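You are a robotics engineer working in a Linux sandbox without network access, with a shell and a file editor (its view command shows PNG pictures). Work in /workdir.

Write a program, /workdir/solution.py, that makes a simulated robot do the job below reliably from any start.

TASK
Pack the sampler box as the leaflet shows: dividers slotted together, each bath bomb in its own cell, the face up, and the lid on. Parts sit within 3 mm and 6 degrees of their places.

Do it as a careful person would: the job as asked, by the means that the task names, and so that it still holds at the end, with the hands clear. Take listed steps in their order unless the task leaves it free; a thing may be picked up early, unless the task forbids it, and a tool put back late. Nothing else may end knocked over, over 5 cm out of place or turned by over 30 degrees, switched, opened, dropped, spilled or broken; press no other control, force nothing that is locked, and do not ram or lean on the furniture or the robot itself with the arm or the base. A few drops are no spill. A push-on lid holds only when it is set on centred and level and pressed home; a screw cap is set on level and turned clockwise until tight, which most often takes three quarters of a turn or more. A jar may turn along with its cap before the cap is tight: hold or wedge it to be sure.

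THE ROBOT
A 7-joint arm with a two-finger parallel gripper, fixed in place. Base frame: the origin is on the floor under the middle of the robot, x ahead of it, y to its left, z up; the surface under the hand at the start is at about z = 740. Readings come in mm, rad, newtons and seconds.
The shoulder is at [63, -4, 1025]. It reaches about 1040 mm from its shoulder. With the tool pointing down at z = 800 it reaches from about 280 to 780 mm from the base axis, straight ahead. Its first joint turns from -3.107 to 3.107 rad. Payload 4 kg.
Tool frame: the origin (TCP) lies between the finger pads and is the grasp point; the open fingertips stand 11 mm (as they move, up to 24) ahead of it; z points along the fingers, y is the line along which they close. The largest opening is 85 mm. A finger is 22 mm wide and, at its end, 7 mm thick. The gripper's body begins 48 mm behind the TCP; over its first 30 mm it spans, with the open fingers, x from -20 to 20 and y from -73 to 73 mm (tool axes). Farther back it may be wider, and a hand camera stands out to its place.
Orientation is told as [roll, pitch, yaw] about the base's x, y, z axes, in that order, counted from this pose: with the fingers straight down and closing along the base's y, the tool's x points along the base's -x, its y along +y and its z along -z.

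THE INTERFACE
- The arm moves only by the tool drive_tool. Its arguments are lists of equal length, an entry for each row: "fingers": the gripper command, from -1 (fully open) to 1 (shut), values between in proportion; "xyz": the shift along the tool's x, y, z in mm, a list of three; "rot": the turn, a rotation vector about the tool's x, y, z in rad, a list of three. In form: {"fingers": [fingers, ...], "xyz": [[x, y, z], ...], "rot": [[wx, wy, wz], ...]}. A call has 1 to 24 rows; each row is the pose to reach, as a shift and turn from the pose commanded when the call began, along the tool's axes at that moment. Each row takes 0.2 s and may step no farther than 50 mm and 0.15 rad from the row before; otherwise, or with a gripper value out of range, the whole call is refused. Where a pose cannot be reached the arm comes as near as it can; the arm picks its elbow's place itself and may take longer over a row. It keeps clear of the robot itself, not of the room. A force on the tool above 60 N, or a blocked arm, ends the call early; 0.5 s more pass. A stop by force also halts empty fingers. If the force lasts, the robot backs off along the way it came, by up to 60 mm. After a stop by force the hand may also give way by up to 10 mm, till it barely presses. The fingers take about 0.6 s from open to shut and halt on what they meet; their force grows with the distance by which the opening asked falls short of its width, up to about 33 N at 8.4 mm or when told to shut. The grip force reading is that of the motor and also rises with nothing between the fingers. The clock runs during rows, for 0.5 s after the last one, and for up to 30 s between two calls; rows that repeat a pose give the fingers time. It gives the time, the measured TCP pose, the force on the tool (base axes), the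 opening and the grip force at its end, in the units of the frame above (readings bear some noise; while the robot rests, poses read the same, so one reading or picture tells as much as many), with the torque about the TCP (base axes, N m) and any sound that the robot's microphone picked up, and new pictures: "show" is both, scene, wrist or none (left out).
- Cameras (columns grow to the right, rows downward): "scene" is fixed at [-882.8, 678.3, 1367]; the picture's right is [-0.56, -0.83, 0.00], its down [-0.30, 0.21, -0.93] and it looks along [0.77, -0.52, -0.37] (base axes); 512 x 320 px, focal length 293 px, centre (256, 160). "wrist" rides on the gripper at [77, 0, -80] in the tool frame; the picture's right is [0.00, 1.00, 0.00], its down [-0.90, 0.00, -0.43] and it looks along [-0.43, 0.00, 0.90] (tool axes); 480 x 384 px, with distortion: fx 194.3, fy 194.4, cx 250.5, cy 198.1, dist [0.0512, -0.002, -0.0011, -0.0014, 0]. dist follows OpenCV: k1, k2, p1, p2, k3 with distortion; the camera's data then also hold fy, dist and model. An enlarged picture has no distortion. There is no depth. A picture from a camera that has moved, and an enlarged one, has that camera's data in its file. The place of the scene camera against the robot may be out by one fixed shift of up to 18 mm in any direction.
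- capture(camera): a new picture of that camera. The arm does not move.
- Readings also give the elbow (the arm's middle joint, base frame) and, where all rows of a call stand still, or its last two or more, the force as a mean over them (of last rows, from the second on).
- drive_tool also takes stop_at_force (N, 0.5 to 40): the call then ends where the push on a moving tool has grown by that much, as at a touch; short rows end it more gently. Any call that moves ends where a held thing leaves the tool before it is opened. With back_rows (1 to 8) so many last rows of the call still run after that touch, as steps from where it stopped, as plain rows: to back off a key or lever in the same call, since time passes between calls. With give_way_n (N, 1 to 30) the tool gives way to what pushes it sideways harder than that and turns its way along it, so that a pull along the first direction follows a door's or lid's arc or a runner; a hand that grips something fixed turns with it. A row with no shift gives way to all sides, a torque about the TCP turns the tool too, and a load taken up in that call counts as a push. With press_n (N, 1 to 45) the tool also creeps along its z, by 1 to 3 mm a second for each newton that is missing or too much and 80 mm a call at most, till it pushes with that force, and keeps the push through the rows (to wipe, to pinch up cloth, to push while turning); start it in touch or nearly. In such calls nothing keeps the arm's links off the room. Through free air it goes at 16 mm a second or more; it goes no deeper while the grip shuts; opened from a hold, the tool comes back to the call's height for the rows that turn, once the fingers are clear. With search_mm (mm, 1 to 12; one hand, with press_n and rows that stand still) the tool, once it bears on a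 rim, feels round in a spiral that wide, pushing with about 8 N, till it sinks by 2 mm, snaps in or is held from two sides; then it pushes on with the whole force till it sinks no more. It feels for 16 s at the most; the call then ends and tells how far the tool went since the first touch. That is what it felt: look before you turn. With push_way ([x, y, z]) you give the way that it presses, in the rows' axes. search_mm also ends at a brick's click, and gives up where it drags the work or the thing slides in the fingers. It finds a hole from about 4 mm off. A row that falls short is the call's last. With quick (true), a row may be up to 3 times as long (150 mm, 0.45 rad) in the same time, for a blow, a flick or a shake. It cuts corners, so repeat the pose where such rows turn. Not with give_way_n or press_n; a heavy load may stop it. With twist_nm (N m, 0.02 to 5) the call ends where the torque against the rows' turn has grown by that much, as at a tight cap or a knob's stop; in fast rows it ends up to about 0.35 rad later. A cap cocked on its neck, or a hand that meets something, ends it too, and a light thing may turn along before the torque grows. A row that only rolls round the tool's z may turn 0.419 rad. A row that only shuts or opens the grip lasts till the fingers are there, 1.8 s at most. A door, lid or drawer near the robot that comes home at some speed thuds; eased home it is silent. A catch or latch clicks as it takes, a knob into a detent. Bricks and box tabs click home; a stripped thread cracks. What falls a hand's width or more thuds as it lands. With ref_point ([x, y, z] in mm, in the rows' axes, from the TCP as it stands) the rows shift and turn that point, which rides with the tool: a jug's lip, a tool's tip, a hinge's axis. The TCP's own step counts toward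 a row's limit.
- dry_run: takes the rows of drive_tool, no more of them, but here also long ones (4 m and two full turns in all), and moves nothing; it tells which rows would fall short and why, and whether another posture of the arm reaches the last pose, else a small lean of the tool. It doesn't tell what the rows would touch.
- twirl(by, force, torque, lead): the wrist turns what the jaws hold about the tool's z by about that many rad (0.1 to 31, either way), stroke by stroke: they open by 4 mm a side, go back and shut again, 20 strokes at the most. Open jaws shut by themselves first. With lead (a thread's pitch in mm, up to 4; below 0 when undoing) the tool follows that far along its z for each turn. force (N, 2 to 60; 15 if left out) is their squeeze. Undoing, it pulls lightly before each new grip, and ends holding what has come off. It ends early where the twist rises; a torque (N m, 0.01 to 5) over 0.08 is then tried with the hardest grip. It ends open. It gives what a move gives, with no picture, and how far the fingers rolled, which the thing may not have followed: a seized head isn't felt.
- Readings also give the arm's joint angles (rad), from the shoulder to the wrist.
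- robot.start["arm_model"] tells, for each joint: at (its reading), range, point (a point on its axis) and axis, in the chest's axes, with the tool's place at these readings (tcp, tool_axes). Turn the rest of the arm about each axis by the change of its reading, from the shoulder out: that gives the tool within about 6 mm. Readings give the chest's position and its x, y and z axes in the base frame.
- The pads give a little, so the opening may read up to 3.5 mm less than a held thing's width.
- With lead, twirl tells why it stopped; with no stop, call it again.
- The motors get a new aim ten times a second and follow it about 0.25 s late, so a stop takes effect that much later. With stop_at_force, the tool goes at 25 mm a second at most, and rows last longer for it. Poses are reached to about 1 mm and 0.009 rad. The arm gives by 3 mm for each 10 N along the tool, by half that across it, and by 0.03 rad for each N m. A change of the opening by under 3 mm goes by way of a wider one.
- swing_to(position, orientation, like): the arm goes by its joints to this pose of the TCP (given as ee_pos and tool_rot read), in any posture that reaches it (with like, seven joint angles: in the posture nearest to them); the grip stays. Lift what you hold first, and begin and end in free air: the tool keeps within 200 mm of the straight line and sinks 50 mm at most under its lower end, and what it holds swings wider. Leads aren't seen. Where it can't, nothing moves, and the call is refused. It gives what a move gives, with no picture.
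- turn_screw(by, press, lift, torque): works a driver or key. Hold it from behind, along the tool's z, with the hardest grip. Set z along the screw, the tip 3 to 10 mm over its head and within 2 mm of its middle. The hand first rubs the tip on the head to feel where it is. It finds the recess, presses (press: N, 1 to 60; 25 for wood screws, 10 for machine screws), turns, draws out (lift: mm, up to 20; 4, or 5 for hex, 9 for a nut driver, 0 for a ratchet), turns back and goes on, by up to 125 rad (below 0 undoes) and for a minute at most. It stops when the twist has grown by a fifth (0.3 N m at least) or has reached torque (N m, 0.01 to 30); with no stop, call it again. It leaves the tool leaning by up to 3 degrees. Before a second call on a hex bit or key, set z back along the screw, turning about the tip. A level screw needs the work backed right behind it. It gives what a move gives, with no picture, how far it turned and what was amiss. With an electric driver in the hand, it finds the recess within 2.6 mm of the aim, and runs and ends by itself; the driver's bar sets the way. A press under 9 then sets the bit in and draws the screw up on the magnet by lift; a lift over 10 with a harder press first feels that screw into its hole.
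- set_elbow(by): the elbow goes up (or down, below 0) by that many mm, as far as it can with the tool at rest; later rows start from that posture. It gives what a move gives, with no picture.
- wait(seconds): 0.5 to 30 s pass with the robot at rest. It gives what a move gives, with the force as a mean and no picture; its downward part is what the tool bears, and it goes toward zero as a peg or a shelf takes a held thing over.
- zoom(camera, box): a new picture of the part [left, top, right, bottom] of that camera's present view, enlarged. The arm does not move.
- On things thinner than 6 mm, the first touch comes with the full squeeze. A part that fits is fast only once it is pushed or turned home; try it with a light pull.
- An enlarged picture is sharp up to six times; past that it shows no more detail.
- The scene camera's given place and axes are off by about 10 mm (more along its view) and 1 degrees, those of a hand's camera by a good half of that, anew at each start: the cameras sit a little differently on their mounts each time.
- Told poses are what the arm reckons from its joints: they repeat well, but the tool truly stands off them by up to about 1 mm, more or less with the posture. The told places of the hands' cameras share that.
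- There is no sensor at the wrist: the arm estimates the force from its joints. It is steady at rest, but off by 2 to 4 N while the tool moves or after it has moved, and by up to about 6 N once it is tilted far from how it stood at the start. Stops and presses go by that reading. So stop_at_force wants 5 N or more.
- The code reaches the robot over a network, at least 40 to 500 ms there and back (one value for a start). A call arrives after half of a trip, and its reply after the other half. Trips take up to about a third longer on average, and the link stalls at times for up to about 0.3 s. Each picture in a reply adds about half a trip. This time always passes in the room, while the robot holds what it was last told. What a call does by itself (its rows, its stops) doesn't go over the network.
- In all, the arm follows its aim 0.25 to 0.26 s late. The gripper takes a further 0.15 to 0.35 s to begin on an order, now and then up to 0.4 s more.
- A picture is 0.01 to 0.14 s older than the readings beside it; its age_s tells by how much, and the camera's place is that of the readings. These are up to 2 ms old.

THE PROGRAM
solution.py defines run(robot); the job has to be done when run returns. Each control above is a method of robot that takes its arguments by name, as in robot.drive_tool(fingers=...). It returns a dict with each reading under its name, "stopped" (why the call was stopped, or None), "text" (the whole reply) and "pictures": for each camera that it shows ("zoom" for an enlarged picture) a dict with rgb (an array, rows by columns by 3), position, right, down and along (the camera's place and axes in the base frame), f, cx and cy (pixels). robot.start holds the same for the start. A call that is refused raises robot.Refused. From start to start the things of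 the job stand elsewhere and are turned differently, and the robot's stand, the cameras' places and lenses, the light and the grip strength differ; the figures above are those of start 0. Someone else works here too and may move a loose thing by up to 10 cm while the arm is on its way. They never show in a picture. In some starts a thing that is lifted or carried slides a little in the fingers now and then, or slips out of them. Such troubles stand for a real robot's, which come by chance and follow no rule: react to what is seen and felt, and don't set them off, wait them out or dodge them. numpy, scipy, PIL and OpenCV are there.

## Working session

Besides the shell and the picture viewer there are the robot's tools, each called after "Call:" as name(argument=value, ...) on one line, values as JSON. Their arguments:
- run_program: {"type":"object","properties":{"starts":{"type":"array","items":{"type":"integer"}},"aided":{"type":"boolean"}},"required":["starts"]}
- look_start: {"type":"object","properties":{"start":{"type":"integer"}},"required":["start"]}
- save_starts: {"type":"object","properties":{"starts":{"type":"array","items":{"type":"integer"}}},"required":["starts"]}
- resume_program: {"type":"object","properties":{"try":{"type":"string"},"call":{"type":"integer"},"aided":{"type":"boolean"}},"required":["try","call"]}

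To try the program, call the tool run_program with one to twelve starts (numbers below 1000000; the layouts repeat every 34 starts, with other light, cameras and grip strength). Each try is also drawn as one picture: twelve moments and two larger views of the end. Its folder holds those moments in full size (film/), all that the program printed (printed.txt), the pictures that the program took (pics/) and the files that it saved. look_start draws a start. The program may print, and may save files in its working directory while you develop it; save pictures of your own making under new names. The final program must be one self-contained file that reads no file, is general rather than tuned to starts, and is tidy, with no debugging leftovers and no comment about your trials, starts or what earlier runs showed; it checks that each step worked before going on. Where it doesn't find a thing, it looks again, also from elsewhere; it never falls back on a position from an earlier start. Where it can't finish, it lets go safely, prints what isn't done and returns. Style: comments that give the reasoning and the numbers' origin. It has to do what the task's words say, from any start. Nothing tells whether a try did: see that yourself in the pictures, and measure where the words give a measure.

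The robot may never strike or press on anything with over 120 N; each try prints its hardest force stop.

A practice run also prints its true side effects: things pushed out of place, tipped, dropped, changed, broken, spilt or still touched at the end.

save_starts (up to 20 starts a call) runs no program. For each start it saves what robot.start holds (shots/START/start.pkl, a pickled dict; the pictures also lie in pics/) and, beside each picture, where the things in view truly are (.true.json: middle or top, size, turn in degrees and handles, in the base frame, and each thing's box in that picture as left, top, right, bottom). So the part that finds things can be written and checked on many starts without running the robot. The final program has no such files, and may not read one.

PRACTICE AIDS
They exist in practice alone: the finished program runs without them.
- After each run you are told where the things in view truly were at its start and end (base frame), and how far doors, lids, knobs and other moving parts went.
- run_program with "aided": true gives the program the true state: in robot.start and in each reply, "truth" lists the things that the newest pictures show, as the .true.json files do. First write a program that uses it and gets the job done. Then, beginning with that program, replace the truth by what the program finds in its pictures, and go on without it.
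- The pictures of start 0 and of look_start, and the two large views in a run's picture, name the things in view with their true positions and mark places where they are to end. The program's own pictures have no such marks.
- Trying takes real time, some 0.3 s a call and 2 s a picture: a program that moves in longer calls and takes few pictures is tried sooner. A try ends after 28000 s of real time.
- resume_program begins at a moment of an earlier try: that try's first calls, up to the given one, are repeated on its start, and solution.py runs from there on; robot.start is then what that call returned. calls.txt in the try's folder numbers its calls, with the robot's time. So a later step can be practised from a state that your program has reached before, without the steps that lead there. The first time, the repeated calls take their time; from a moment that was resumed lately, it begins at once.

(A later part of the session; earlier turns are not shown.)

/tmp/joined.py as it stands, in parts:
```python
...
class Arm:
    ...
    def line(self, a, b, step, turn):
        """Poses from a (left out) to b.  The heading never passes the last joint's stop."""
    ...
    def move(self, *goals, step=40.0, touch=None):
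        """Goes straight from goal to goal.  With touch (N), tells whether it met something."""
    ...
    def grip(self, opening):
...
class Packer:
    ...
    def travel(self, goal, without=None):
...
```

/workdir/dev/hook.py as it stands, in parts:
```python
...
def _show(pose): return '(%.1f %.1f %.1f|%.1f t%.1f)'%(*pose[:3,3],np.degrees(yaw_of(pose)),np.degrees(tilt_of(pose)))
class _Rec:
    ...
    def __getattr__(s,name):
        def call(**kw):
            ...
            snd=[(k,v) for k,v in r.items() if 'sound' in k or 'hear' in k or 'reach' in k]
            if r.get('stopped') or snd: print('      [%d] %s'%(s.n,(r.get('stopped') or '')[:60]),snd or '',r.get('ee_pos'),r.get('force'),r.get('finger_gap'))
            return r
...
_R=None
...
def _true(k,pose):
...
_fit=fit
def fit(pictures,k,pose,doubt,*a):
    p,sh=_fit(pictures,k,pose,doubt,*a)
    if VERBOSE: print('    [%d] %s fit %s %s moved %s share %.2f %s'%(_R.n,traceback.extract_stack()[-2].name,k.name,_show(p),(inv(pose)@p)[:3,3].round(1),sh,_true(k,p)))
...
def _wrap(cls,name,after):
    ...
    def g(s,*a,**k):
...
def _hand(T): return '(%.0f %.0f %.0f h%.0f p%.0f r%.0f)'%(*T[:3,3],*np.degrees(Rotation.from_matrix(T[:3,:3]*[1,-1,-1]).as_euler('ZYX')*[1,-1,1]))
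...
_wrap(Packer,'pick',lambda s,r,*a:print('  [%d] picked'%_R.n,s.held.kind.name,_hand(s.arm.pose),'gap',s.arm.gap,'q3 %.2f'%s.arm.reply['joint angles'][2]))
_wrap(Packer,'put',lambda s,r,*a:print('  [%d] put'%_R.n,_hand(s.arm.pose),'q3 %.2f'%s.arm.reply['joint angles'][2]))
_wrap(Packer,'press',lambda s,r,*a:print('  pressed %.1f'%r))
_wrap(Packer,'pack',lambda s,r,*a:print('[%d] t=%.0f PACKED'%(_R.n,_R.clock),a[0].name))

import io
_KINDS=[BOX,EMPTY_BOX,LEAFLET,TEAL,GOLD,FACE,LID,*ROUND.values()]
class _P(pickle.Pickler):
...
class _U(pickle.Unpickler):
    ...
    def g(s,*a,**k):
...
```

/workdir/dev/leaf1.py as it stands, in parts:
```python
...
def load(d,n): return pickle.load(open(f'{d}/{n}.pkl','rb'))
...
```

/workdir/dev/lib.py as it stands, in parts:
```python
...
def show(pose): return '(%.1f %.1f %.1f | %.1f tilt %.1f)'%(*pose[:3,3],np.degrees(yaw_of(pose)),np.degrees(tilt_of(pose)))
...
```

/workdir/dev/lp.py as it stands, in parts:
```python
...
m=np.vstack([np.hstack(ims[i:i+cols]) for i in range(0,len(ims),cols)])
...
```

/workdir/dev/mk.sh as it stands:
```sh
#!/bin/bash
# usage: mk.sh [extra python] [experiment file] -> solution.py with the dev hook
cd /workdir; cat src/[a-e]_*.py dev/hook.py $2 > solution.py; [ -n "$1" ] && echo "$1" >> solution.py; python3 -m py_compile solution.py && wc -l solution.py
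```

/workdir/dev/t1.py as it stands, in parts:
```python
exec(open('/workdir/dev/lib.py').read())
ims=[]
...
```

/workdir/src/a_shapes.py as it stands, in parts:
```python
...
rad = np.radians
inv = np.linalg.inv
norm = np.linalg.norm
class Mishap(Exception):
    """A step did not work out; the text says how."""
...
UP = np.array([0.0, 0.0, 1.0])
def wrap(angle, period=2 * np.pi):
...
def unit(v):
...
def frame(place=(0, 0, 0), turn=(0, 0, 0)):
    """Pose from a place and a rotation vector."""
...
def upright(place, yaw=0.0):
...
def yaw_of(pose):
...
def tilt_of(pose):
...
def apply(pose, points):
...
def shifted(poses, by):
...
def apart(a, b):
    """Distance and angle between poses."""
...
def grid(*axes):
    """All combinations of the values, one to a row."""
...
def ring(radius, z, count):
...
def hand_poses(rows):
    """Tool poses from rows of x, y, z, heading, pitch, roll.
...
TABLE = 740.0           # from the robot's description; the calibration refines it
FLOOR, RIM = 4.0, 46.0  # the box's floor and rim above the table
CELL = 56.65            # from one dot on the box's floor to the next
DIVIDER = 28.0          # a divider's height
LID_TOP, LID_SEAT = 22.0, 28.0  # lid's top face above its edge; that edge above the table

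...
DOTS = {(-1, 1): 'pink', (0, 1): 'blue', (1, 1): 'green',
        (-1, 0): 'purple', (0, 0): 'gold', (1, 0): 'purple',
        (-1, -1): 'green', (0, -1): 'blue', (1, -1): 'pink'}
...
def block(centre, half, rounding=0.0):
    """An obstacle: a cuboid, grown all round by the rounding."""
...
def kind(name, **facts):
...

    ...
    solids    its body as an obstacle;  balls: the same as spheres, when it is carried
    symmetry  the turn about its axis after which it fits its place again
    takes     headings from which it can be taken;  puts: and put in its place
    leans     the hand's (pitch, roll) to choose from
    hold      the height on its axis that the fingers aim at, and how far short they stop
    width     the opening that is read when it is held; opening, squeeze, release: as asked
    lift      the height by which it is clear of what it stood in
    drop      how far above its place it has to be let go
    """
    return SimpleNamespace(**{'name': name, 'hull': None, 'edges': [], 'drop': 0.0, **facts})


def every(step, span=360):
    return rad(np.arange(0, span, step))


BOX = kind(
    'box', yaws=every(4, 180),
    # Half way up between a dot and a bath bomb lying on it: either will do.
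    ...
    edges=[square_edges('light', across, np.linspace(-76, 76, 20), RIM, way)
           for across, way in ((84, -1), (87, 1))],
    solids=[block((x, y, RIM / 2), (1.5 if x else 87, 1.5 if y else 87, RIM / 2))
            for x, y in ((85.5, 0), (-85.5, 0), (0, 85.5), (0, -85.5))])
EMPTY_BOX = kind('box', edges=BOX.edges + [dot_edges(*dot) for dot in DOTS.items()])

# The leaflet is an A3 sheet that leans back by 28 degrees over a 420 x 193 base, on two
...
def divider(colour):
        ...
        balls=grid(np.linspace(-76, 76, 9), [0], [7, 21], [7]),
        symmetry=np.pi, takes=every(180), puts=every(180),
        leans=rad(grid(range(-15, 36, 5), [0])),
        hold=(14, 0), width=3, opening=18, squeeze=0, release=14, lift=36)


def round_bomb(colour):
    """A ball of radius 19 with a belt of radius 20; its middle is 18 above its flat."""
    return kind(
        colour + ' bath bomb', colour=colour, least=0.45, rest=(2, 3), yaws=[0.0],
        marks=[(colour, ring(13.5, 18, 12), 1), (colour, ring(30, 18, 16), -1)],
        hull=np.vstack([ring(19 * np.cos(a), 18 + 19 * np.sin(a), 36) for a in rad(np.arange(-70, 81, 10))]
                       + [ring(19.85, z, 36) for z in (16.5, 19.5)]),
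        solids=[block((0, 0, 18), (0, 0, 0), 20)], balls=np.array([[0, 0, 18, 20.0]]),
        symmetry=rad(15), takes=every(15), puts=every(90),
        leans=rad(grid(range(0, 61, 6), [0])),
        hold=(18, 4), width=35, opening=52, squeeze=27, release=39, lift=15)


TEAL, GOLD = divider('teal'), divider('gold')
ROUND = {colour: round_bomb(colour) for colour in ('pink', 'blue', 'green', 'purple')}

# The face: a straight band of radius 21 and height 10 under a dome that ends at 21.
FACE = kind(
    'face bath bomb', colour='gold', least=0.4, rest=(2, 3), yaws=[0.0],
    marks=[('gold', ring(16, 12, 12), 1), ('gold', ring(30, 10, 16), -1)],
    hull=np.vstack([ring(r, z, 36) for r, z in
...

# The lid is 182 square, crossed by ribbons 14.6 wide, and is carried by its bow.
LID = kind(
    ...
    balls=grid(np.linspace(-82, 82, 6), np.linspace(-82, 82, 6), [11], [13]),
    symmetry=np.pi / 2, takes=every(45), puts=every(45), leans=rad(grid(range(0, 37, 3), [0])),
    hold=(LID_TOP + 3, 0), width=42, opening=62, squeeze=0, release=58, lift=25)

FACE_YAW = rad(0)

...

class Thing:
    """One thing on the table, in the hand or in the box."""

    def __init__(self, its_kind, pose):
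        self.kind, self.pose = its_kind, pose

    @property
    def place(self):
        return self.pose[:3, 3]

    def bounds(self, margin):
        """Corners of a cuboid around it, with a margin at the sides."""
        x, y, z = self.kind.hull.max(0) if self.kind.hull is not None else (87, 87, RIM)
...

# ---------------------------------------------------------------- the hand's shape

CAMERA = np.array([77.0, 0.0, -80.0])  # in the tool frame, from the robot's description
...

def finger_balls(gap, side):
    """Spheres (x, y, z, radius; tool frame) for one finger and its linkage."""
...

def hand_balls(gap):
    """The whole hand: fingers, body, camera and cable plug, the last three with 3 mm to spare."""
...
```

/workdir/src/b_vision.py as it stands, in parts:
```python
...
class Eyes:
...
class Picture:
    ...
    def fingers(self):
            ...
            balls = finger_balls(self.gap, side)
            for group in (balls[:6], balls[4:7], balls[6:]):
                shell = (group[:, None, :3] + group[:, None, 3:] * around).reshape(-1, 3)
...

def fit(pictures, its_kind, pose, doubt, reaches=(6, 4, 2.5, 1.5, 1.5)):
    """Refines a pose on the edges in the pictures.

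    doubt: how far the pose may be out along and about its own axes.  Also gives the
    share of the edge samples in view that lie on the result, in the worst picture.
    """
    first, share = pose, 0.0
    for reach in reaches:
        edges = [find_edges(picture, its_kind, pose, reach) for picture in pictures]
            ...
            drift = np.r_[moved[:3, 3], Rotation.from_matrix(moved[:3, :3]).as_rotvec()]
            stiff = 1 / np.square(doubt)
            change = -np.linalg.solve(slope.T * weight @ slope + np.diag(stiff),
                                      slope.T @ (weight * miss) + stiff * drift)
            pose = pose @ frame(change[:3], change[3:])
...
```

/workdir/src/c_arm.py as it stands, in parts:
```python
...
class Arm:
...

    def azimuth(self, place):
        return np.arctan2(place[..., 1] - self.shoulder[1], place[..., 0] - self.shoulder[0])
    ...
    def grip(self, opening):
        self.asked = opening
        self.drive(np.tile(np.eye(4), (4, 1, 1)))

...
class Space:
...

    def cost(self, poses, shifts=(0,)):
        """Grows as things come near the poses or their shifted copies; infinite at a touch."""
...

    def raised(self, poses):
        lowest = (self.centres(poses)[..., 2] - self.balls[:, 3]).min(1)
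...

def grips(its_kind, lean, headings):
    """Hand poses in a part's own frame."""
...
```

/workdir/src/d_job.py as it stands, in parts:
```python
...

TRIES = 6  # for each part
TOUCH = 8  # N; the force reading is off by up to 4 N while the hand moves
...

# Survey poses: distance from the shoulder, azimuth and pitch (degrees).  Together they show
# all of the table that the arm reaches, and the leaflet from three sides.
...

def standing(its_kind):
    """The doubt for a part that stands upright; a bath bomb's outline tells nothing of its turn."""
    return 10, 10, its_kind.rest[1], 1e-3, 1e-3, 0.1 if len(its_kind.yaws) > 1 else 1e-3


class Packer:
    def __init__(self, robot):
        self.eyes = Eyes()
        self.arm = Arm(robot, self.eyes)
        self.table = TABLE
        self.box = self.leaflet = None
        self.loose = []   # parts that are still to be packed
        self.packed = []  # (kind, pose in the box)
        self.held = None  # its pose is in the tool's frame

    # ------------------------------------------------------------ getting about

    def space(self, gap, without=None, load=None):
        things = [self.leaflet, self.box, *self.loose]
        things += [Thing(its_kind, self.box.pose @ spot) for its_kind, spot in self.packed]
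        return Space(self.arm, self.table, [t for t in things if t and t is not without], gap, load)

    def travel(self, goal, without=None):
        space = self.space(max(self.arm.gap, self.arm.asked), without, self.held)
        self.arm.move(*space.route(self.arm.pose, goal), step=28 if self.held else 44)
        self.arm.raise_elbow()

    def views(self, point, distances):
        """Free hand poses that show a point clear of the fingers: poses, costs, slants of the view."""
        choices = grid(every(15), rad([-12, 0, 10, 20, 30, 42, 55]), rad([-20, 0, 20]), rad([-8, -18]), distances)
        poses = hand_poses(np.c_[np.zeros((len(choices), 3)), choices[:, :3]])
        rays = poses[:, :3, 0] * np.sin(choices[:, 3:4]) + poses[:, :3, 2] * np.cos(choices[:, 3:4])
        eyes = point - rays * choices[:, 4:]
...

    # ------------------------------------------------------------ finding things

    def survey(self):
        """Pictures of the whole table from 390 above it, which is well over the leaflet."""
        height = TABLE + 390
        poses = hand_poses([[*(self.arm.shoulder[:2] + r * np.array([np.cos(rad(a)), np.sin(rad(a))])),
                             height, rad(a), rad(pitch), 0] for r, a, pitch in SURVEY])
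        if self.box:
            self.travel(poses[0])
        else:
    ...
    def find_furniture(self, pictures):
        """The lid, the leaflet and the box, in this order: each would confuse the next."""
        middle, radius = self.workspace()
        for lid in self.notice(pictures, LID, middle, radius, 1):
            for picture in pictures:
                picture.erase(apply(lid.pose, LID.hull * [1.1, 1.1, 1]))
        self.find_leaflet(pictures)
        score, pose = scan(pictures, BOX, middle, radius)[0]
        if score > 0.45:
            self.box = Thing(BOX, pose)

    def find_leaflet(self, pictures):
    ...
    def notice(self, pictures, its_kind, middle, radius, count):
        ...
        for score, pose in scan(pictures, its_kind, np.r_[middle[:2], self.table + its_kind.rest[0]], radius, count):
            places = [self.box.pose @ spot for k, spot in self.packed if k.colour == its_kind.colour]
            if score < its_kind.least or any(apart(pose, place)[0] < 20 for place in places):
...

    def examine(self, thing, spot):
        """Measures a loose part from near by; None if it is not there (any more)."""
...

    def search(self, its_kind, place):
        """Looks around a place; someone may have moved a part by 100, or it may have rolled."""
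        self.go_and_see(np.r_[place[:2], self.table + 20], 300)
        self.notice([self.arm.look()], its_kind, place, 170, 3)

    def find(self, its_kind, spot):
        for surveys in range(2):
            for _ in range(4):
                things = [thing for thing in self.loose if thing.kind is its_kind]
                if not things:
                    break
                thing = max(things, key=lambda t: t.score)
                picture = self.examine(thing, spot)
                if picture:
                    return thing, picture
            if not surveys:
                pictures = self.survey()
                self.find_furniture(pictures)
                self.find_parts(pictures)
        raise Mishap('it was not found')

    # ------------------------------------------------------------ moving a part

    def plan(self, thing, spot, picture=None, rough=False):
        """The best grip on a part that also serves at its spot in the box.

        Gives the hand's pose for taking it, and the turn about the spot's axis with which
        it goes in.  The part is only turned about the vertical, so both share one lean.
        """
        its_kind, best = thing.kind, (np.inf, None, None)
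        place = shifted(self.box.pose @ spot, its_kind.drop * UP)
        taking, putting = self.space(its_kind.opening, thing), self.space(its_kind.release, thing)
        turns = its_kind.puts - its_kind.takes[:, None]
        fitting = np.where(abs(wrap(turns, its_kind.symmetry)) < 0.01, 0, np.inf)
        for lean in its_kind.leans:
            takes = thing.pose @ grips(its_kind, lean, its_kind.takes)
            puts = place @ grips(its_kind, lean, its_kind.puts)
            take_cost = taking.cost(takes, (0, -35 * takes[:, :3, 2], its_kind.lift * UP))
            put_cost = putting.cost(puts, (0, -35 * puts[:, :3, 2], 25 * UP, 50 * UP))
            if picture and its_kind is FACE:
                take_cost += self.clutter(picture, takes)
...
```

```bash
cd /workdir
cat > dev/x1.py <<'E'
def EXPERIMENT(p):
    arm=p.arm; k=ROUND['pink']; pose=upright((243,410,743.7)); home=np.array([262,432,743.7])
    def hand(c,tip,g): return hand_poses([c[0],c[1],tip+tip_ahead(g),rad(60),0,0])[0]
    def look(pose):
        arm.move(shifted(hand(pose[:3,3],830,40),[-25,-43,0]))
        pic=arm.look(Thing(k,pose).bounds(25)); q=scan([pic],k,pose[:3,3],30)[0][1]
        return fit([pic],k,q,(10,10,.01,1e-3,1e-3,1e-3))[0], [t.get('tilt') for t in _R.truth if norm(np.array(t['centre'][:2])-q[:2,3])<10]
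    p.travel(hand(pose[:3,3],860,40)); pose,_=look(pose)
    for h,rel_ask,drop in [(20.5,r,d) for d in (3,8,12) for r in (35.5,37,39)]+[(15,40.5,14),(15,42,14)]:
      out=[]
      for rep in range(4):
        w=35; c=pose[:3,3]; arm.asked=48
        arm.move(hand(c,790,w),step=20); arm.move(hand(c,743.7+h,w),step=6); at=arm.pose
        arm.grip(28 if h>17 else 31); g0=arm.gap; f0=arm.reply['grip_force']
        try: arm.move(shifted(at,20*UP),hand(home,743.7+h+20,w),hand(home,743.7+h+drop,w),step=6)
        except Mishap as m: print(h,g0,f0,m); pose,_=look(pose); continue
        g1=arm.gap; rel=arm.pose
        try: arm.grip(rel_ask); g2=arm.gap; arm.move(shifted(rel,30*UP),step=8)
        except Mishap as m: print(m)
        new,t=look(upright(home)); d=at[:3,:3].T@(new[:3,3]-pose[:3,3]-(rel[:3,3]-at[:3,3]))
        out.append('%.1f/%.1f/%.1f (%.1f %.1f)%s'%(g0,g1,g2,*d[:2],'' if t==[0] else t))
        pose=new
      print('h',h,'open',rel_ask,'drop',drop,' '.join(out))
E
dev/mk.sh "VERBOSE=False; RESUME=('014',30)" dev/x1.py
```

```text
1306 solution.py
```

Call:
resume_program(try="014_start5", call=30, aided=true)

```text
start 5: the program ran to its end; ended at 661 s after 356 calls; force stops 0; side effects: none; picture: runs/018_start5/film.png
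truly, at the start (base frame, mm): sampler box middle [438.0, 228.0, 763.0], turned 46.0 degrees; card divider middle [614.0, -31.0, 758.0], turned -40.0 degrees; card divider middle [635.0, -6.0, 758.0], turned -40.0 degrees; card divider middle [656.0, 19.0, 758.0], turned -40.0 degrees; card divider middle [677.0, 45.0, 758.0], turned -40.0 degrees; mini bath bomb middle [470.0, 404.0, 758.0], turned 98.0 degrees; mini bath bomb middle [486.0, 631.0, 758.0], turned -14.0 degrees; mini bath bomb middle [541.0, 440.0, 758.0], turned 144.0 degrees; mini bath bomb middle [301.0, 272.0, 758.0], turned 143.0 degrees; mini face bath bomb middle [179.0, 365.0, 751.0], turned -13.0 degrees; mini bath bomb middle [165.0, 641.0, 758.0], turned 24.0 degrees; mini bath bomb middle [80.0, 590.0, 758.0], turned -113.0 degrees; mini bath bomb middle [591.0, 395.0, 758.0], turned 52.0 degrees; mini bath bomb middle [243.0, 409.0, 762.0], turned 144.0 degrees; sampler lid middle [755.0, 140.0, 765.0], turned -40.0 degrees; divider pan middle [707.0, 82.0, 747.0], turned -40.0 degrees
truly, at the end (base frame, mm): sampler box middle [438.0, 228.0, 763.0], turned 46.0 degrees; card divider middle [635.0, -6.0, 758.0], turned -40.0 degrees; card divider middle [656.0, 19.0, 758.0], turned -40.0 degrees; card divider middle [677.0, 45.0, 758.0], turned -40.0 degrees; mini bath bomb middle [470.0, 404.0, 758.0], turned 98.0 degrees; mini bath bomb middle [486.0, 631.0, 758.0], turned -14.0 degrees; mini bath bomb middle [301.0, 272.0, 758.0], turned 143.0 degrees; mini face bath bomb middle [179.0, 365.0, 751.0], turned -13.0 degrees; mini bath bomb middle [165.0, 641.0, 758.0], turned 24.0 degrees; mini bath bomb middle [80.0, 590.0, 758.0], turned -113.0 degrees; mini bath bomb middle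 [279.0, 506.0, 761.0], turned -134.0 degrees; sampler lid middle [755.0, 140.0, 765.0], turned -40.0 degrees; bath bomb pan middle [296.0, 487.0, 745.0], turned -45.0 degrees; red air hose middle [206.0, 771.0, 751.0]; blue air hose middle [227.0, 800.0, 755.0]
h 20.5 open 35.5 drop 3 35.2/35.2/35.2 (0.1 -0.0) 35.2/35.2/35.8 (0.4 0.3) 35.5/35.5/35.5 (-0.2 0.3) 35.2/35.2/35.8 (0.0 0.1)
h 20.5 open 37 drop 3 35.2/35.2/37.1 (-0.2 0.1) 35.5/35.5/37.1 (-0.3 1.7) 35.5/35.5/37.1 (-1.1 -0.0) 35.2/35.2/37.1 (-0.2 1.3)
h 20.5 open 39 drop 3 34.6/34.6/39.0 (-0.1 0.0) 34.9/34.9/38.7 (-0.7 0.2) 34.9/34.6/39.7 (0.3 -0.6) 35.2/35.2/38.7 (0.2 0.7)
h 20.5 open 35.5 drop 8 34.6/34.6/35.5 (-0.7 -0.1) 34.9/34.9/35.8 (0.0 0.0) 35.5/35.5/35.5 (-0.3 0.4) 35.2/35.2/35.2 (-19.5 4.6)[59]
h 20.5 open 37 drop 8 35.5/35.5/37.1 (-0.3 -1.3)[59] 35.5/35.5/37.8 (-1.1 -0.8)[59] 36.5/36.5/37.1 (-0.3 -1.4)[59] 35.8/35.8/37.1 (0.9 -2.1)[59]
h 20.5 open 39 drop 8 35.5/35.5/39.7 (0.3 -1.1)[59] 35.8/35.8/38.7 (-0.0 -1.4)[59] 35.8/35.8/38.7 (0.1 -1.2)[59] 35.8/35.8/38.7 (-0.3 -1.7)[59]
h 20.5 open 35.5 drop 12 35.8/35.8/35.2 (-0.3 -2.0)[59] 35.8/35.8/35.5 (-1.1 -1.9)[59] 35.5/35.5/35.2 (0.7 -2.0)[59] 35.8/35.8/35.2 (-0.4 -1.8)[59]
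h 20.5 open 37 drop 12 35.8/35.8/37.8 (-40.5 -11.5)[] 27.5/27.5/37.8 (-41.2 -11.1)[] 27.5/27.5/37.8 (-39.9 -9.4)[] 28.5/28.5/37.8 (-11.4 -24.8)[]
h 20.5 open 39 drop 12 28.5/28.5/39.7 (-40.7 -10.6)[] 28.5/28.5/39.7 (-12.7 -27.0)[] 28.5/28.5/39.7 (-41.2 -10.7)[] 28.5/28.5/39.7 (-42.0 -10.8)[]
h 15 open 40.5 drop 14 31.7/31.7/40.3 (-41.8 -11.2)[] 31.7/31.7/40.3 (-40.5 -10.1)[] 31.4/31.4/40.3 (-41.8 -11.1)[] 31.4/31.4/40.3 (-39.6 -10.7)[]
h 15 open 42 drop 14 31.4/31.4/42.2 (-40.6 -10.9)[] 31.4/31.4/42.2 (-41.0 -10.4)[] 31.4/31.4/42.2 (-40.9 -11.8)[] 31.4/31.4/42.2 (-41.7 -11.0)[]
calls 386 pictures 76 clock 660.9 cpu 2
```

```bash
cd /workdir
ls runs/005_start0 runs/006_start17 runs/006_start5 | tr '\n' ' '; python3 - <<'E'
import pickle,cv2,numpy as np
ims=[pickle.load(open(f'/workdir/runs/005_start0/{n}.pkl','rb'))['pic']['rgb'][:,:,::-1] for n in ('p10','p11')]
cv2.imwrite('/workdir/pics/m.png',cv2.resize(np.hstack(ims),None,fx=1.5,fy=1.5,interpolation=cv2.INTER_CUBIC))
E
```

```text
runs/005_start0: calls.txt film film.png leaf.pkl p00.pkl p01.pkl p02.pkl p03.pkl p10.pkl p11.pkl p12.pkl p21.pkl p23.pkl pics printed.txt solution.py  runs/006_start17: calls.txt film film.png pics printed.txt s0.pkl s1.pkl s2.pkl solution.py start.pkl  runs/006_start5: calls.txt film film.png pics printed.txt s0.pkl s1.pkl s2.pkl solution.py start.pkl 
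```

View /workdir/pics/m.png

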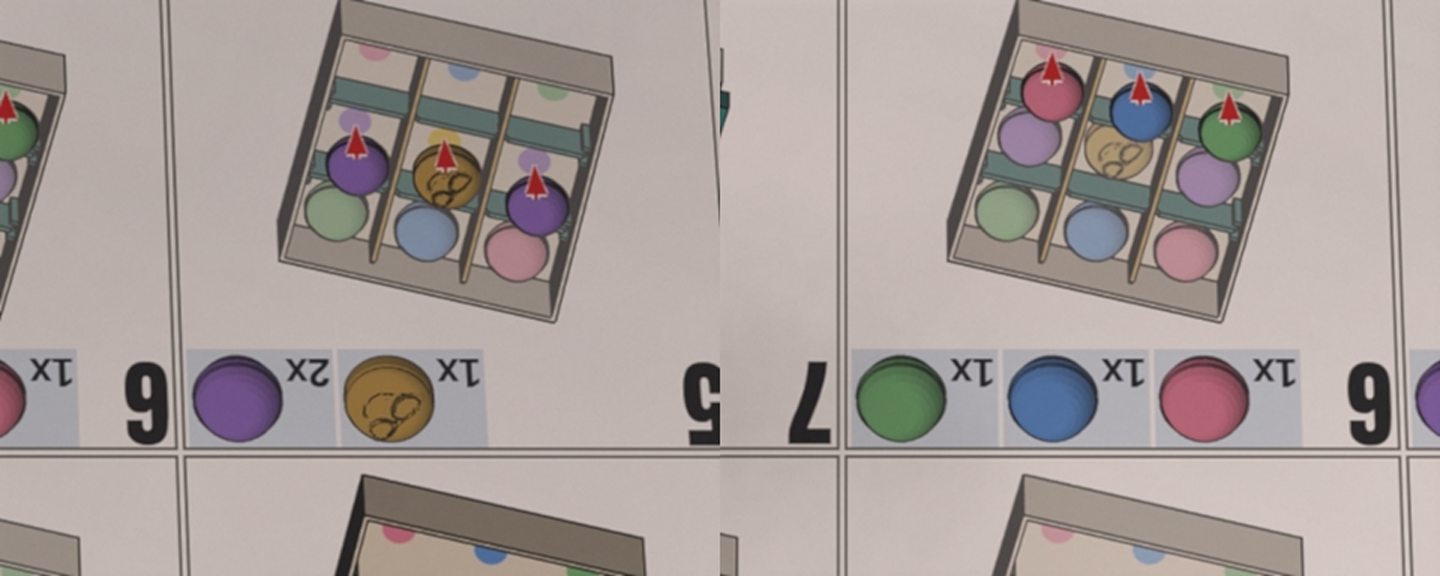

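```bash
cd /workdir; cat > dev/x2.py <<'E'
def EXPERIMENT(p):
    arm=p.arm; S=p.eyes.sheet
    n=S[:3,2]; c=apply(S,np.array([20,90,0]))
    h=np.arctan2(-n[1],-n[0]); T=hand_poses([0,0,0,h,rad(65),0])[0]
    eye=c+260*unit(n+[0,0,.5]); T=shifted(T,eye-T[:3,:3]@CAMERA)
    p.travel(T)
    arm.look(apply(S,grid([-210,210],[0,297],[0])))
    for x in (-100,0,100): arm.look(apply(S,grid([x-45,x+45],[105,175],[0])))
E
dev/mk.sh "VERBOSE=False" dev/x2.py
```

```text
1291 solution.py
```

Call:
run_program(starts=[1,2])

```text
start 1: the program ran to its end; ended at 81 s after 37 calls; force stops 0; side effects: none; picture: runs/019_start1/film.png
truly, at the start (base frame, mm): sampler box middle [548.0, 206.0, 763.0], turned 112.0 degrees; card divider middle [663.0, -66.0, 758.0], turned -45.0 degrees; card divider middle [686.0, -42.0, 758.0], turned -45.0 degrees; card divider middle [709.0, -19.0, 758.0], turned -45.0 degrees; card divider middle [733.0, 4.0, 758.0], turned -45.0 degrees; mini bath bomb middle [472.0, 438.0, 762.0], turned 122.0 degrees; mini bath bomb middle [238.0, 546.0, 758.0], turned -61.0 degrees; mini bath bomb middle [373.0, 402.0, 762.0], turned 54.0 degrees; mini bath bomb middle [368.0, 171.0, 758.0], turned -129.0 degrees; mini face bath bomb middle [438.0, 515.0, 755.0], turned -17.0 degrees; mini bath bomb middle [407.0, 327.0, 762.0], turned 104.0 degrees; mini bath bomb middle [140.0, 483.0, 758.0], turned 144.0 degrees; mini bath bomb middle [673.0, 309.0, 758.0], turned -153.0 degrees; mini bath bomb middle [432.0, 639.0, 758.0], turned 137.0 degrees; sampler lid middle [820.0, 91.0, 765.0], turned -45.0 degrees
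truly, at the end (base frame, mm): sampler box middle [548.0, 206.0, 763.0], turned 112.0 degrees; card divider middle [663.0, -66.0, 758.0], turned -45.0 degrees; card divider middle [686.0, -42.0, 758.0], turned -45.0 degrees; card divider middle [709.0, -19.0, 758.0], turned -45.0 degrees; card divider middle [733.0, 4.0, 758.0], turned -45.0 degrees; mini bath bomb middle [472.0, 438.0, 762.0], turned 122.0 degrees; mini bath bomb middle [238.0, 546.0, 758.0], turned -61.0 degrees; mini bath bomb middle [373.0, 402.0, 762.0], turned 54.0 degrees; mini bath bomb middle [368.0, 171.0, 758.0], turned -129.0 degrees; mini face bath bomb middle [438.0, 515.0, 755.0], turned -17.0 degrees; mini bath bomb middle [407.0, 327.0, 762.0], turned 104.0 degrees; mini bath bomb middle [140.0, 483.0, 758.0], turned 144.0 degrees; mini bath bomb middle [673.0, 309.0, 758.0], turned -153.0 degrees; mini bath bomb middle [432.0, 639.0, 758.0], turned 137.0 degrees; sampler lid middle [820.0, 91.0, 765.0], turned -45.0 degrees; sampler leaflet middle [785.0, 454.0, 873.0], turned -46.0 degrees
      [21]  [('out of reach, approached as far as the arm can', 'row 1')] [470.4, 211.4, 840.1] [0.9, -0.7, -1.2] 85.0
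      [24]  [('out of reach, approached as far as the arm can', 'row 1')] [588.2, 188.1, 861.6] [-0.7, -0.5, -1.1] 85.0
      [27]  [('out of reach, approached as far as the arm can', 'row 1')] [494.2, 79.9, 960.6] [-2.0, -0.9, 0.1] 85.0
bearings t=65 mount [0.3 1.8 6. ] box (548.6 207.4 740.2|112.5 t0.0) leaflet (788.3 459.8 740.3|-46.4 t0.1) [('lid', 0.92, 823, 95), ('face', 0.79, 436, 518), ('face', 0.43, 271, 905), ('pink', 0.93, 430, 641), ('pink', 0.87, 472, 440), ('blue', 0.85, 676, 311), ('blue', 0.85, 238, 548), ('blue', 0.51, 529, 935), ('blue', 0.51, 481, 830), ('gree', 0.88, 376, 404), ('gree', 0.84, 139, 485), ('purp', 0.94, 409, 329), ('purp', 0.93, 370, 173), ('teal', 0.45, 685, -37), ('teal', 0.36, 664, -61), ('gold', 0.48, 733, 8), ('gold', 0.46, 709, -16)]
calls 37 pictures 17 clock 80.7 cpu 9

start 2: the program ran to its end; ended at 89 s after 36 calls; force stops 0; side effects: none; picture: runs/019_start2/film.png
truly, at the start (base frame, mm): sampler box middle [588.0, 300.0, 763.0], turned 140.0 degrees; card divider middle [617.0, -35.0, 758.0], turned -47.0 degrees; card divider middle [641.0, -12.0, 758.0], turned -47.0 degrees; card divider middle [665.0, 10.0, 758.0], turned -47.0 degrees; card divider middle [689.0, 33.0, 758.0], turned -47.0 degrees; mini bath bomb middle [547.0, 594.0, 758.0], turned 156.0 degrees; mini bath bomb middle [454.0, 477.0, 762.0], turned -131.0 degrees; mini face bath bomb middle [264.0, 525.0, 755.0], turned -104.0 degrees; mini bath bomb middle [108.0, 441.0, 758.0], turned -101.0 degrees; mini bath bomb middle [346.0, 463.0, 762.0], turned 64.0 degrees; mini bath bomb middle [397.0, 404.0, 762.0], turned -157.0 degrees; mini bath bomb middle [360.0, 256.0, 758.0], turned 64.0 degrees; sampler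 lid middle [778.0, 117.0, 765.0], turned -47.0 degrees; bath bomb pan middle [332.0, 452.0, 745.0], turned -45.0 degrees
truly, at the end (base frame, mm): sampler box middle [588.0, 300.0, 763.0], turned 140.0 degrees; card divider middle [617.0, -35.0, 758.0], turned -47.0 degrees; card divider middle [641.0, -12.0, 758.0], turned -47.0 degrees; card divider middle [665.0, 10.0, 758.0], turned -47.0 degrees; card divider middle [689.0, 33.0, 758.0], turned -47.0 degrees; mini bath bomb middle [547.0, 594.0, 758.0], turned 156.0 degrees; sampler lid middle [778.0, 117.0, 765.0], turned -47.0 degrees; sampler leaflet middle [818.0, 419.0, 873.0], turned -48.0 degrees; divider pan middle [724.0, 66.0, 747.0], turned -47.0 degrees; bath bomb pan middle [332.0, 452.0, 745.0], turned -45.0 degrees
      [21]  [('out of reach, approached as far as the arm can', 'row 1')] [475.8, 214.4, 960.4] [1.5, -0.1, 0.2] 85.1
      [24]  [('out of reach, approached as far as the arm can', 'row 1')] [586.2, 325.9, 1001.5] [-0.2, -1.0, 0.6] 85.1
      [27]  [('out of reach, approached as far as the arm can', 'row 1')] [623.7, 231.4, 840.0] [0.7, 0.7, -0.3] 85.1
bearings t=73 mount [ 3.6 -3.6  4.5] box (587.8 300.6 739.8|140.1 t0.0) leaflet (820.8 424.2 739.5|-48.3 t0.1) [('lid', 0.93, 778, 122), ('face', 0.75, 262, 527), ('pink', 0.91, 388, 185), ('pink', 0.88, 358, 257), ('blue', 0.86, 547, 590), ('blue', 0.73, 400, 407), ('blue', 0.56, 445, 863), ('gree', 0.87, 451, 479), ('gree', 0.86, 346, 464), ('purp', 0.94, 109, 443), ('purp', 0.93, 451, 152), ('teal', 0.37, 640, -10), ('teal', 0.31, 784, 323), ('gold', 0.48, 685, 35), ('gold', 0.42, 664, 11)]
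calls 36 pictures 17 clock 86.7 cpu 8
```

```bash
cd /workdir; python3 dev/lp.py 019_start1 4 0.85 34 35 36 37; cp pics/m.png /tmp/a.png; python3 dev/lp.py 019_start2 4 0.85 33 34 35 36; python3 -c "
import cv2,numpy as np
cv2.imwrite('/workdir/pics/m.png',np.vstack([cv2.imread('/tmp/a.png'),cv2.imread('/workdir/pics/m.png')]))"
```

```text
(no output)
```

View /workdir/pics/m.png

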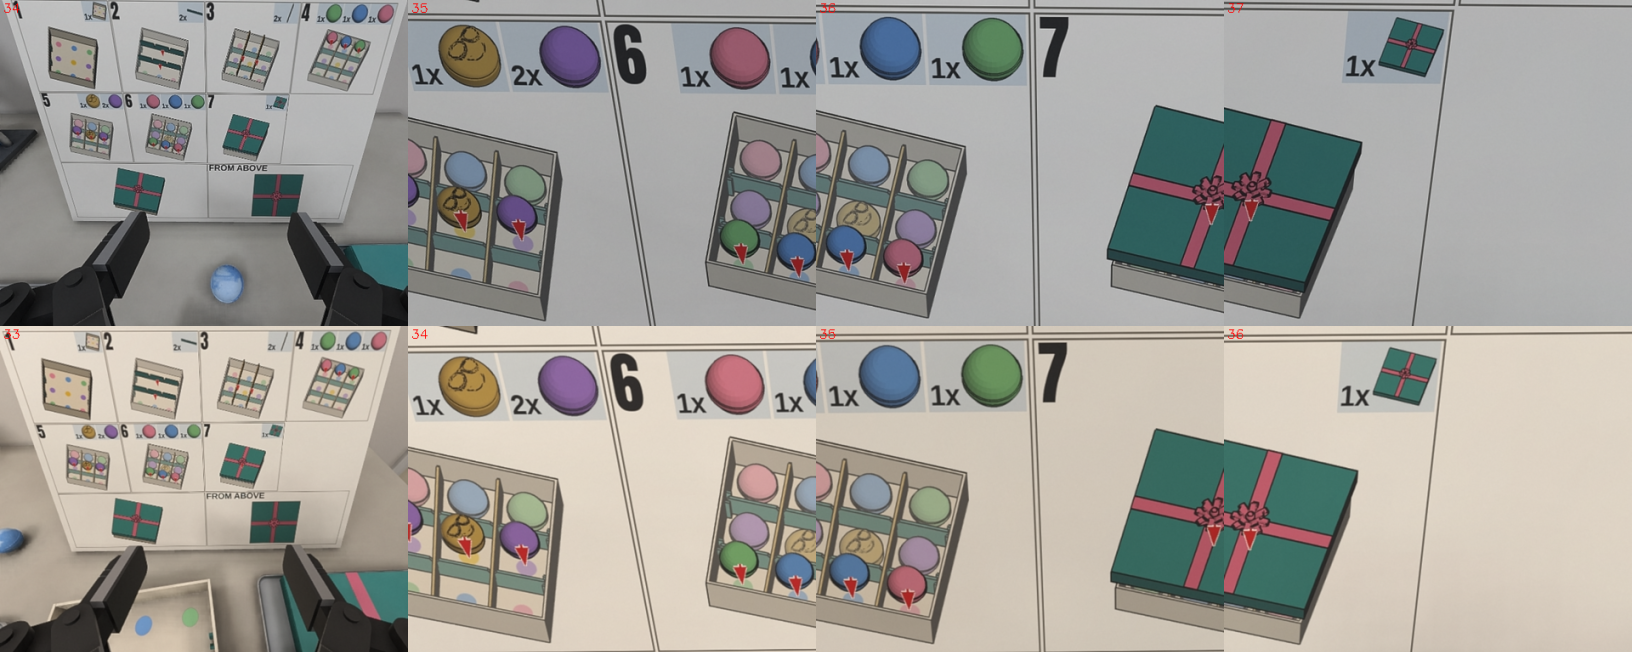

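```bash
cd /workdir; cat > /tmp/t2.py <<'E'
exec(open('/workdir/dev/lib.py').read())
im=pickle.load(open('/workdir/runs/005_start0/p11.pkl','rb'))['pic']['rgb'][::-1,::-1,::-1]
big=cv2.resize(im[160:384,90:340],None,fx=4,fy=4,interpolation=cv2.INTER_CUBIC)
for x in range(0,1000,50): cv2.line(big,(x,0),(x,8),(0,0,255),1); cv2.putText(big,str(x),(x,20),0,.35,(0,0,255))
for y in range(0,896,50): cv2.line(big,(0,y),(8,y),(0,0,255),1); cv2.putText(big,str(y),(10,y+4),0,.35,(0,0,255))
cv2.imwrite('/workdir/pics/m.png',big)
E
python3 /tmp/t2.py
```

```text
(no output)
```

View /workdir/pics/m.png

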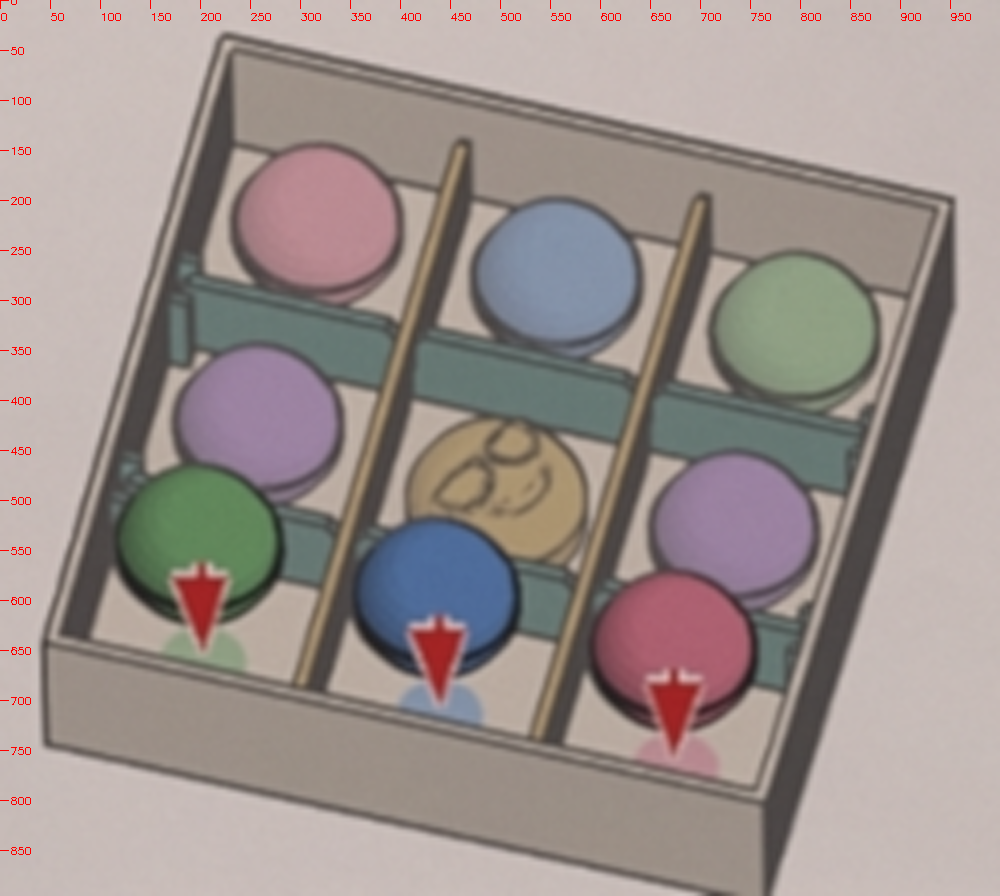

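```bash
cd /workdir; python3 - <<'E'
s=open('src/a_shapes.py').read()
def rep(a,b):
    global s
    assert a in s, a
    s=s.replace(a,b)
def between(a,b,new):
    global s
    i=s.index(a); j=s.index(b,i) if b else len(s); s=s[:i]+new+s[j:]
rep("CELL = 56.65            # from one dot on the box's floor to the next\n","CELL = 56.65            # from one dot on the box's floor to the next\nWALL = 84.0             # from the box's middle to the inside of a wall\n")
between("    symmetry  the turn","def every",'''    symmetry  the turn about its axis after which it fits its place again
    skew      the cost of going in at any other turn
    headings  the hand's headings to choose from;  leans: its (pitch, roll)
    hold      the height on its axis that the fingers aim at, and how far short they stop
    width     the opening that is read when it is held; opening, squeeze, release: as asked
    play      how far it may move in the fingers, along and about the tool's axes
    lift      the height by which it is clear of what it stood in
    entry     the height above its place at which it is clear of the box
    drops     for a bath bomb, the heights above its place at which it may be let go
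    """
    return SimpleNamespace(**{'name': name, 'hull': None, 'edges': [], 'drops': None, 'skew': np.inf, **facts})


FIXED = 1e-3  # a doubt so small that a fit leaves that part of a pose alone


''')
rep('''            for x, y in ((85.5, 0), (-85.5, 0), (0, 85.5), (0, -85.5))])''','''            for x, y in ((85.5, 0), (-85.5, 0), (0, 85.5), (0, -85.5))]
    # The pairs of posts that guide the teal dividers.
    + [block((x, y, 18), (3.5, 8, 18)) for x, y in grid([-80.5, 80.5], [-CELL / 2, CELL / 2])])''')
rep("for across, way in ((84, -1), (87, 1))]","for across, way in ((WALL, -1), (WALL + 3, 1))]")
rep('''        symmetry=np.pi, takes=every(180), puts=every(180),
        leans=rad(grid(range(-15, 36, 5), [0])),
        hold=(14, 0), width=3, opening=18, squeeze=0, release=14, lift=36)''','''        symmetry=np.pi, headings=every(180), leans=rad(grid(range(-15, 36, 5), [0])),
        hold=(14, 0), width=3, opening=18, squeeze=0, release=14,
        play=(3, 0.7, 1.5, 0.005, 0.01, 0.01), lift=36, entry=46)''')
between("def round_bomb","TEAL, GOLD = ",'''def round_bomb(colour):
    """A ball of radius 19 on a small flat; a belt of radius 20 runs round its middle, 17 up.

    Belt and fingers together are too wide for a cell, so it is held by the fingertips
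    3.5 above its middle (from 6 on it pops out), and let go just over the floor.
    """
    return kind(
        colour + ' bath bomb', colour=colour, least=0.45, rest=(2, 3), yaws=[0.0],
        marks=[(colour, ring(13.5, 18, 12), 1), (colour, ring(30, 18, 16), -1)],
        hull=np.vstack([ring(19 * np.cos(a), 17 + 19 * np.sin(a), 36) for a in rad(np.arange(-60, 81, 10))]
                       + [ring(19.9, z, 36) for z in (15.5, 18.5)]),
        solids=[block((0, 0, 17), (0, 0, 0), 20)], balls=np.array([[0, 0, 19, 19.0]]),
        symmetry=rad(15), headings=every(15),
        leans=rad(np.vstack([grid(range(-15, 16, 5), range(-15, 16, 5)),
                             grid(range(20, 61, 8), [-15, 0, 15])])),
        hold=(17, 3.5), width=35.2, opening=48, squeeze=27, release=36,
        play=(3, 0.5, 0.3, FIXED, FIXED, FIXED), lift=15, entry=44, drops=np.arange(3, 15))


''')
between("# The face: a straight band","# The lid is 182",'''# The face: a straight band of radius 21 and height 10 under a dome that ends at 21.  Only the
# band gives a hold, and band and fingers are wider than a cell: it is let go over the dividers.
FACE = kind(
    'face bath bomb', colour='gold', least=0.4, rest=(2, 3), yaws=[0.0],
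    marks=[('gold', ring(16, 12, 12), 1), ('gold', ring(30, 10, 16), -1)],
    hull=np.vstack([ring(r, z, 36) for r, z in
                    ((21, 0), (21, 10), (18, 14.5), (14, 18), (8, 20.3), (2, 21))]),
    solids=[block((0, 0, 5), (5, 5, 0), 16)], balls=np.array([[0, 0, 16, 16.0]]),
    symmetry=np.pi, skew=25, headings=every(15),
    leans=rad(np.vstack([grid(range(-18, 43, 6), [0])])),
    hold=(4.5, 0), width=41, opening=54, squeeze=31, release=47,
    play=(2, 0.5, 1.5, FIXED, FIXED, FIXED), lift=15, entry=20, drops=np.arange(20, 36))
# Points on the two lenses of its glasses, which lie along its x.
LENSES = np.vstack([ring(r, 18, 4 * r) + [x, 3.8, 0] for r in (2, 4, 6) for x in (-9.3, 9.3)])
FACE_YAW = rad(60)  # of the glasses in the box, as the leaflet draws them

''')
rep('''    symmetry=np.pi / 2, takes=every(45), puts=every(45), leans=rad(grid(range(0, 37, 3), [0])),
    hold=(LID_TOP + 3, 0), width=42, opening=62, squeeze=0, release=58, lift=25)''','''    symmetry=np.pi / 2, headings=every(45), leans=rad(grid(range(0, 37, 3), [0])),
    hold=(LID_TOP + 3, 0), width=42, opening=62, squeeze=0, release=58,
    play=(4, 4, 4, 0.04, 0.04, 0.04), lift=25, entry=26)''')
between("FACE_YAW = rad(0)","class Thing","\n")
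rep('''    def __init__(self, its_kind, pose):
        self.kind, self.pose = its_kind, pose
''','''    def __init__(self, its_kind, pose, score=1.0):
        self.kind, self.pose, self.score = its_kind, pose, score
''')
rep('''# ---------------------------------------------------------------- the hand's shape
''','''# The leaflet's steps in their order: the parts of each, posed in the box.
STEPS = [
    [Thing(TEAL, upright((0, side * CELL / 2, FLOOR))) for side in (1, -1)],
    [Thing(GOLD, upright((side * CELL / 2, 0, FLOOR), np.pi / 2)) for side in (1, -1)],
    *[[Thing(ROUND[DOTS[x, y]], upright((x * CELL, y * CELL, FLOOR))) if x or y
       else Thing(FACE, upright((0, 0, FLOOR), FACE_YAW)) for x in (-1, 0, 1)] for y in (1, 0, -1)],
    [Thing(LID, upright((0, 0, LID_SEAT)))]]


# ---------------------------------------------------------------- the hand's shape
''')
between("def finger_balls","def hand_balls",'''def finger_edges(gap):
    """Points (tool frame) on the fingers' outer edges.

    Measured by pushing a wall with them: each is a pad, 22 x 7, backed from 6 above its
    tip by a spine that is 13.4 wide and brings it to a thickness of 14.
    """
    def outer(half, thickness, first):
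        edge = np.vstack([grid([-half, half], [0], np.arange(0, 30)),
                          grid(np.linspace(-half, half, 7), [0], [0])])
        return (edge + [0, gap / 2 + thickness, first - tip_ahead(gap)]) * [1, 1, -1]

    finger = np.vstack([outer(11, 7, 0), outer(6.7, 10.7, 5.8), outer(6.7, 13.9, 8)])
    return np.vstack([finger, finger * [1, -1, 1]])


def finger_balls(gap, side):
    """Spheres (x, y, z, radius; tool frame) for one finger: pad, spine and linkage."""
    y, tip = gap / 2, tip_ahead(gap)
    pad = grid([-7.5, 7.5], [y + 3.5], tip - np.array([3.5, 14, 25]), [3.5])
    spine = grid([0], [y + 7], tip - np.array([13, 24]), [7])
    links = [[0, y + 10, tip - 42, 14], [0, y + 20, tip - 57, 15],
             [0, 53, -65, 20], [0, 25, -68, 22]]
    return np.vstack([pad, spine, links]) * [1, side, 1, 1]


''')
open('src/a_shapes.py','w').write(s)

s=open('src/b_vision.py').read()
rep("for group in (balls[:6], balls[4:7], balls[6:]):","for group in (balls[:6], balls[6:9], balls[8:]):")
rep('''def fit(pictures, its_kind, pose, doubt, reaches=(6, 4, 2.5, 1.5, 1.5)):''','''def fit(pictures, its_kind, pose, doubt, reaches=(6, 4, 2.5, 1.5, 1.5), axes=None):''')
rep('''    doubt: how far the pose may be out along and about its own axes.  Also gives the
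    share of the edge samples in view that lie on the result, in the worst picture.
    """
    first, share = pose, 0.0
''','''    doubt: how far the pose may be out along and about its own axes, or the given ones.
    Also gives the share of the edge samples in view that lie on the result, in the
    worst picture.
    """
    first, share = pose, 0.0
    turn = np.eye(6) if axes is None else np.kron(np.eye(2), axes.T @ pose[:3, :3])
    stiff = turn.T / np.square(doubt) @ turn
''')
rep('''            stiff = 1 / np.square(doubt)
            change = -np.linalg.solve(slope.T * weight @ slope + np.diag(stiff),
                                      slope.T @ (weight * miss) + stiff * drift)''','''            change = -np.linalg.solve(slope.T * weight @ slope + stiff,
                                      slope.T @ (weight * miss) + stiff @ drift)''')
s+='''

def turn_face(picture, pose):
    """The face's pose, turned so that its lenses lie where the gold is missing; None if they don't show."""
    poses = [upright(pose[:3, 3], yaw) for yaw in every(1)]
    gold = np.nan_to_num(picture.read('gold', np.array([apply(p, LENSES) for p in poses])), nan=1)
    gold = gaussian_filter1d(np.minimum(gold, 1).mean(1), 3, mode='wrap')
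    return poses[gold.argmin()] if np.ptp(gold) > 0.25 else None
'''
open('src/b_vision.py','w').write(s)

s=open('src/c_arm.py').read()
rep('''    def azimuth(self''','''    @property
    def holding(self):
        """Whether something keeps the fingers from closing as asked."""
        return self.gap > self.asked + 1.5 and 'left the tool' not in (self.reply.get('stopped') or '')

    def azimuth(self''')
rep('''        self.asked = opening
        self.drive''','''        self.asked = float(np.clip(opening, 0, 85))
        self.drive''')
between("    def cost(self","    def raised",'''    def cost(self, poses, shifts):
        """Grows as things come near the poses or their shifted copies; infinite at a touch."""
        gaps = np.min([self.gaps(shifted(poses, shift)) for shift in (0, *shifts)], 0)
        # The camera on the far side leaves the last joint the most freedom.
        twist = wrap(yaw_of(poses) - self.arm.azimuth(poses[:, :3, 3]))
        near = np.exp(-np.maximum(gaps, 0) / 5)
        return np.where(gaps.min(1) < -1, np.inf, 3 * near[:, 0] + 0.3 * near.sum(1) + 0.3 * twist ** 2)

''')
between("def grips",None,'''def grips(its_kind, lean):
    """Hand poses in a part's own frame, one for each heading."""
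    poses = hand_poses(grid([0], [0], [0], its_kind.headings, lean[:1], lean[1:]))
    height, short = its_kind.hold
    if not short:  # a leaning fingertip, 22 wide, dips its corner toward what is below
        height += 0.8 * 11 * abs(np.sin(lean[0]))
    return shifted(poses, height * UP - (short + tip_ahead(its_kind.width)) * poses[:, :3, 2])


def misfit(its_kind, turns):
    """The cost of a part's going in with these turns about its axis."""
    return np.where(abs(wrap(turns, its_kind.symmetry)) < 0.01, 0, its_kind.skew)


def into_cell(hands, cell, gap, rises, spare):
    """Raises and shifts hand poses (box frame) till the fingers fit into a cell.

    Gives the poses, how far each was raised and shifted, and the fingers' play.
    spare: how far the fingers may sink below a pose and still fit.
    """
    points = finger_edges(gap) @ hands[:, :3, :3].transpose(0, 2, 1) + hands[:, None, :3, 3]
    heights = points[:, None, :, 2] + rises[:, None] - spare
    room = np.empty((2, len(hands), len(rises), 2))
    for axis in (0, 1):
        for k, side in enumerate((-1, 1)):
            face, top = ((WALL, RIM) if cell[axis] == side
                         else ((side * cell[axis] + 0.5) * CELL - 1.5, FLOOR + DIVIDER))
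            out = np.where(heights < top, side * points[:, None, :, axis], face - 20)
            room[k, :, :, axis] = face - out.max(2)
    play = room.sum(0)
    margin = np.minimum(play / 2, 0.6)
    shift = np.clip(0, margin - room[0], room[1] - margin)
    return np.dstack([shift, np.broadcast_to(rises, play.shape[:2])]), play.min(2)
''')
rep('''    """Raises and shifts hand poses (box frame) till the fingers fit into a cell.

    Gives the poses, how far each was raised and shifted, and the fingers' play.
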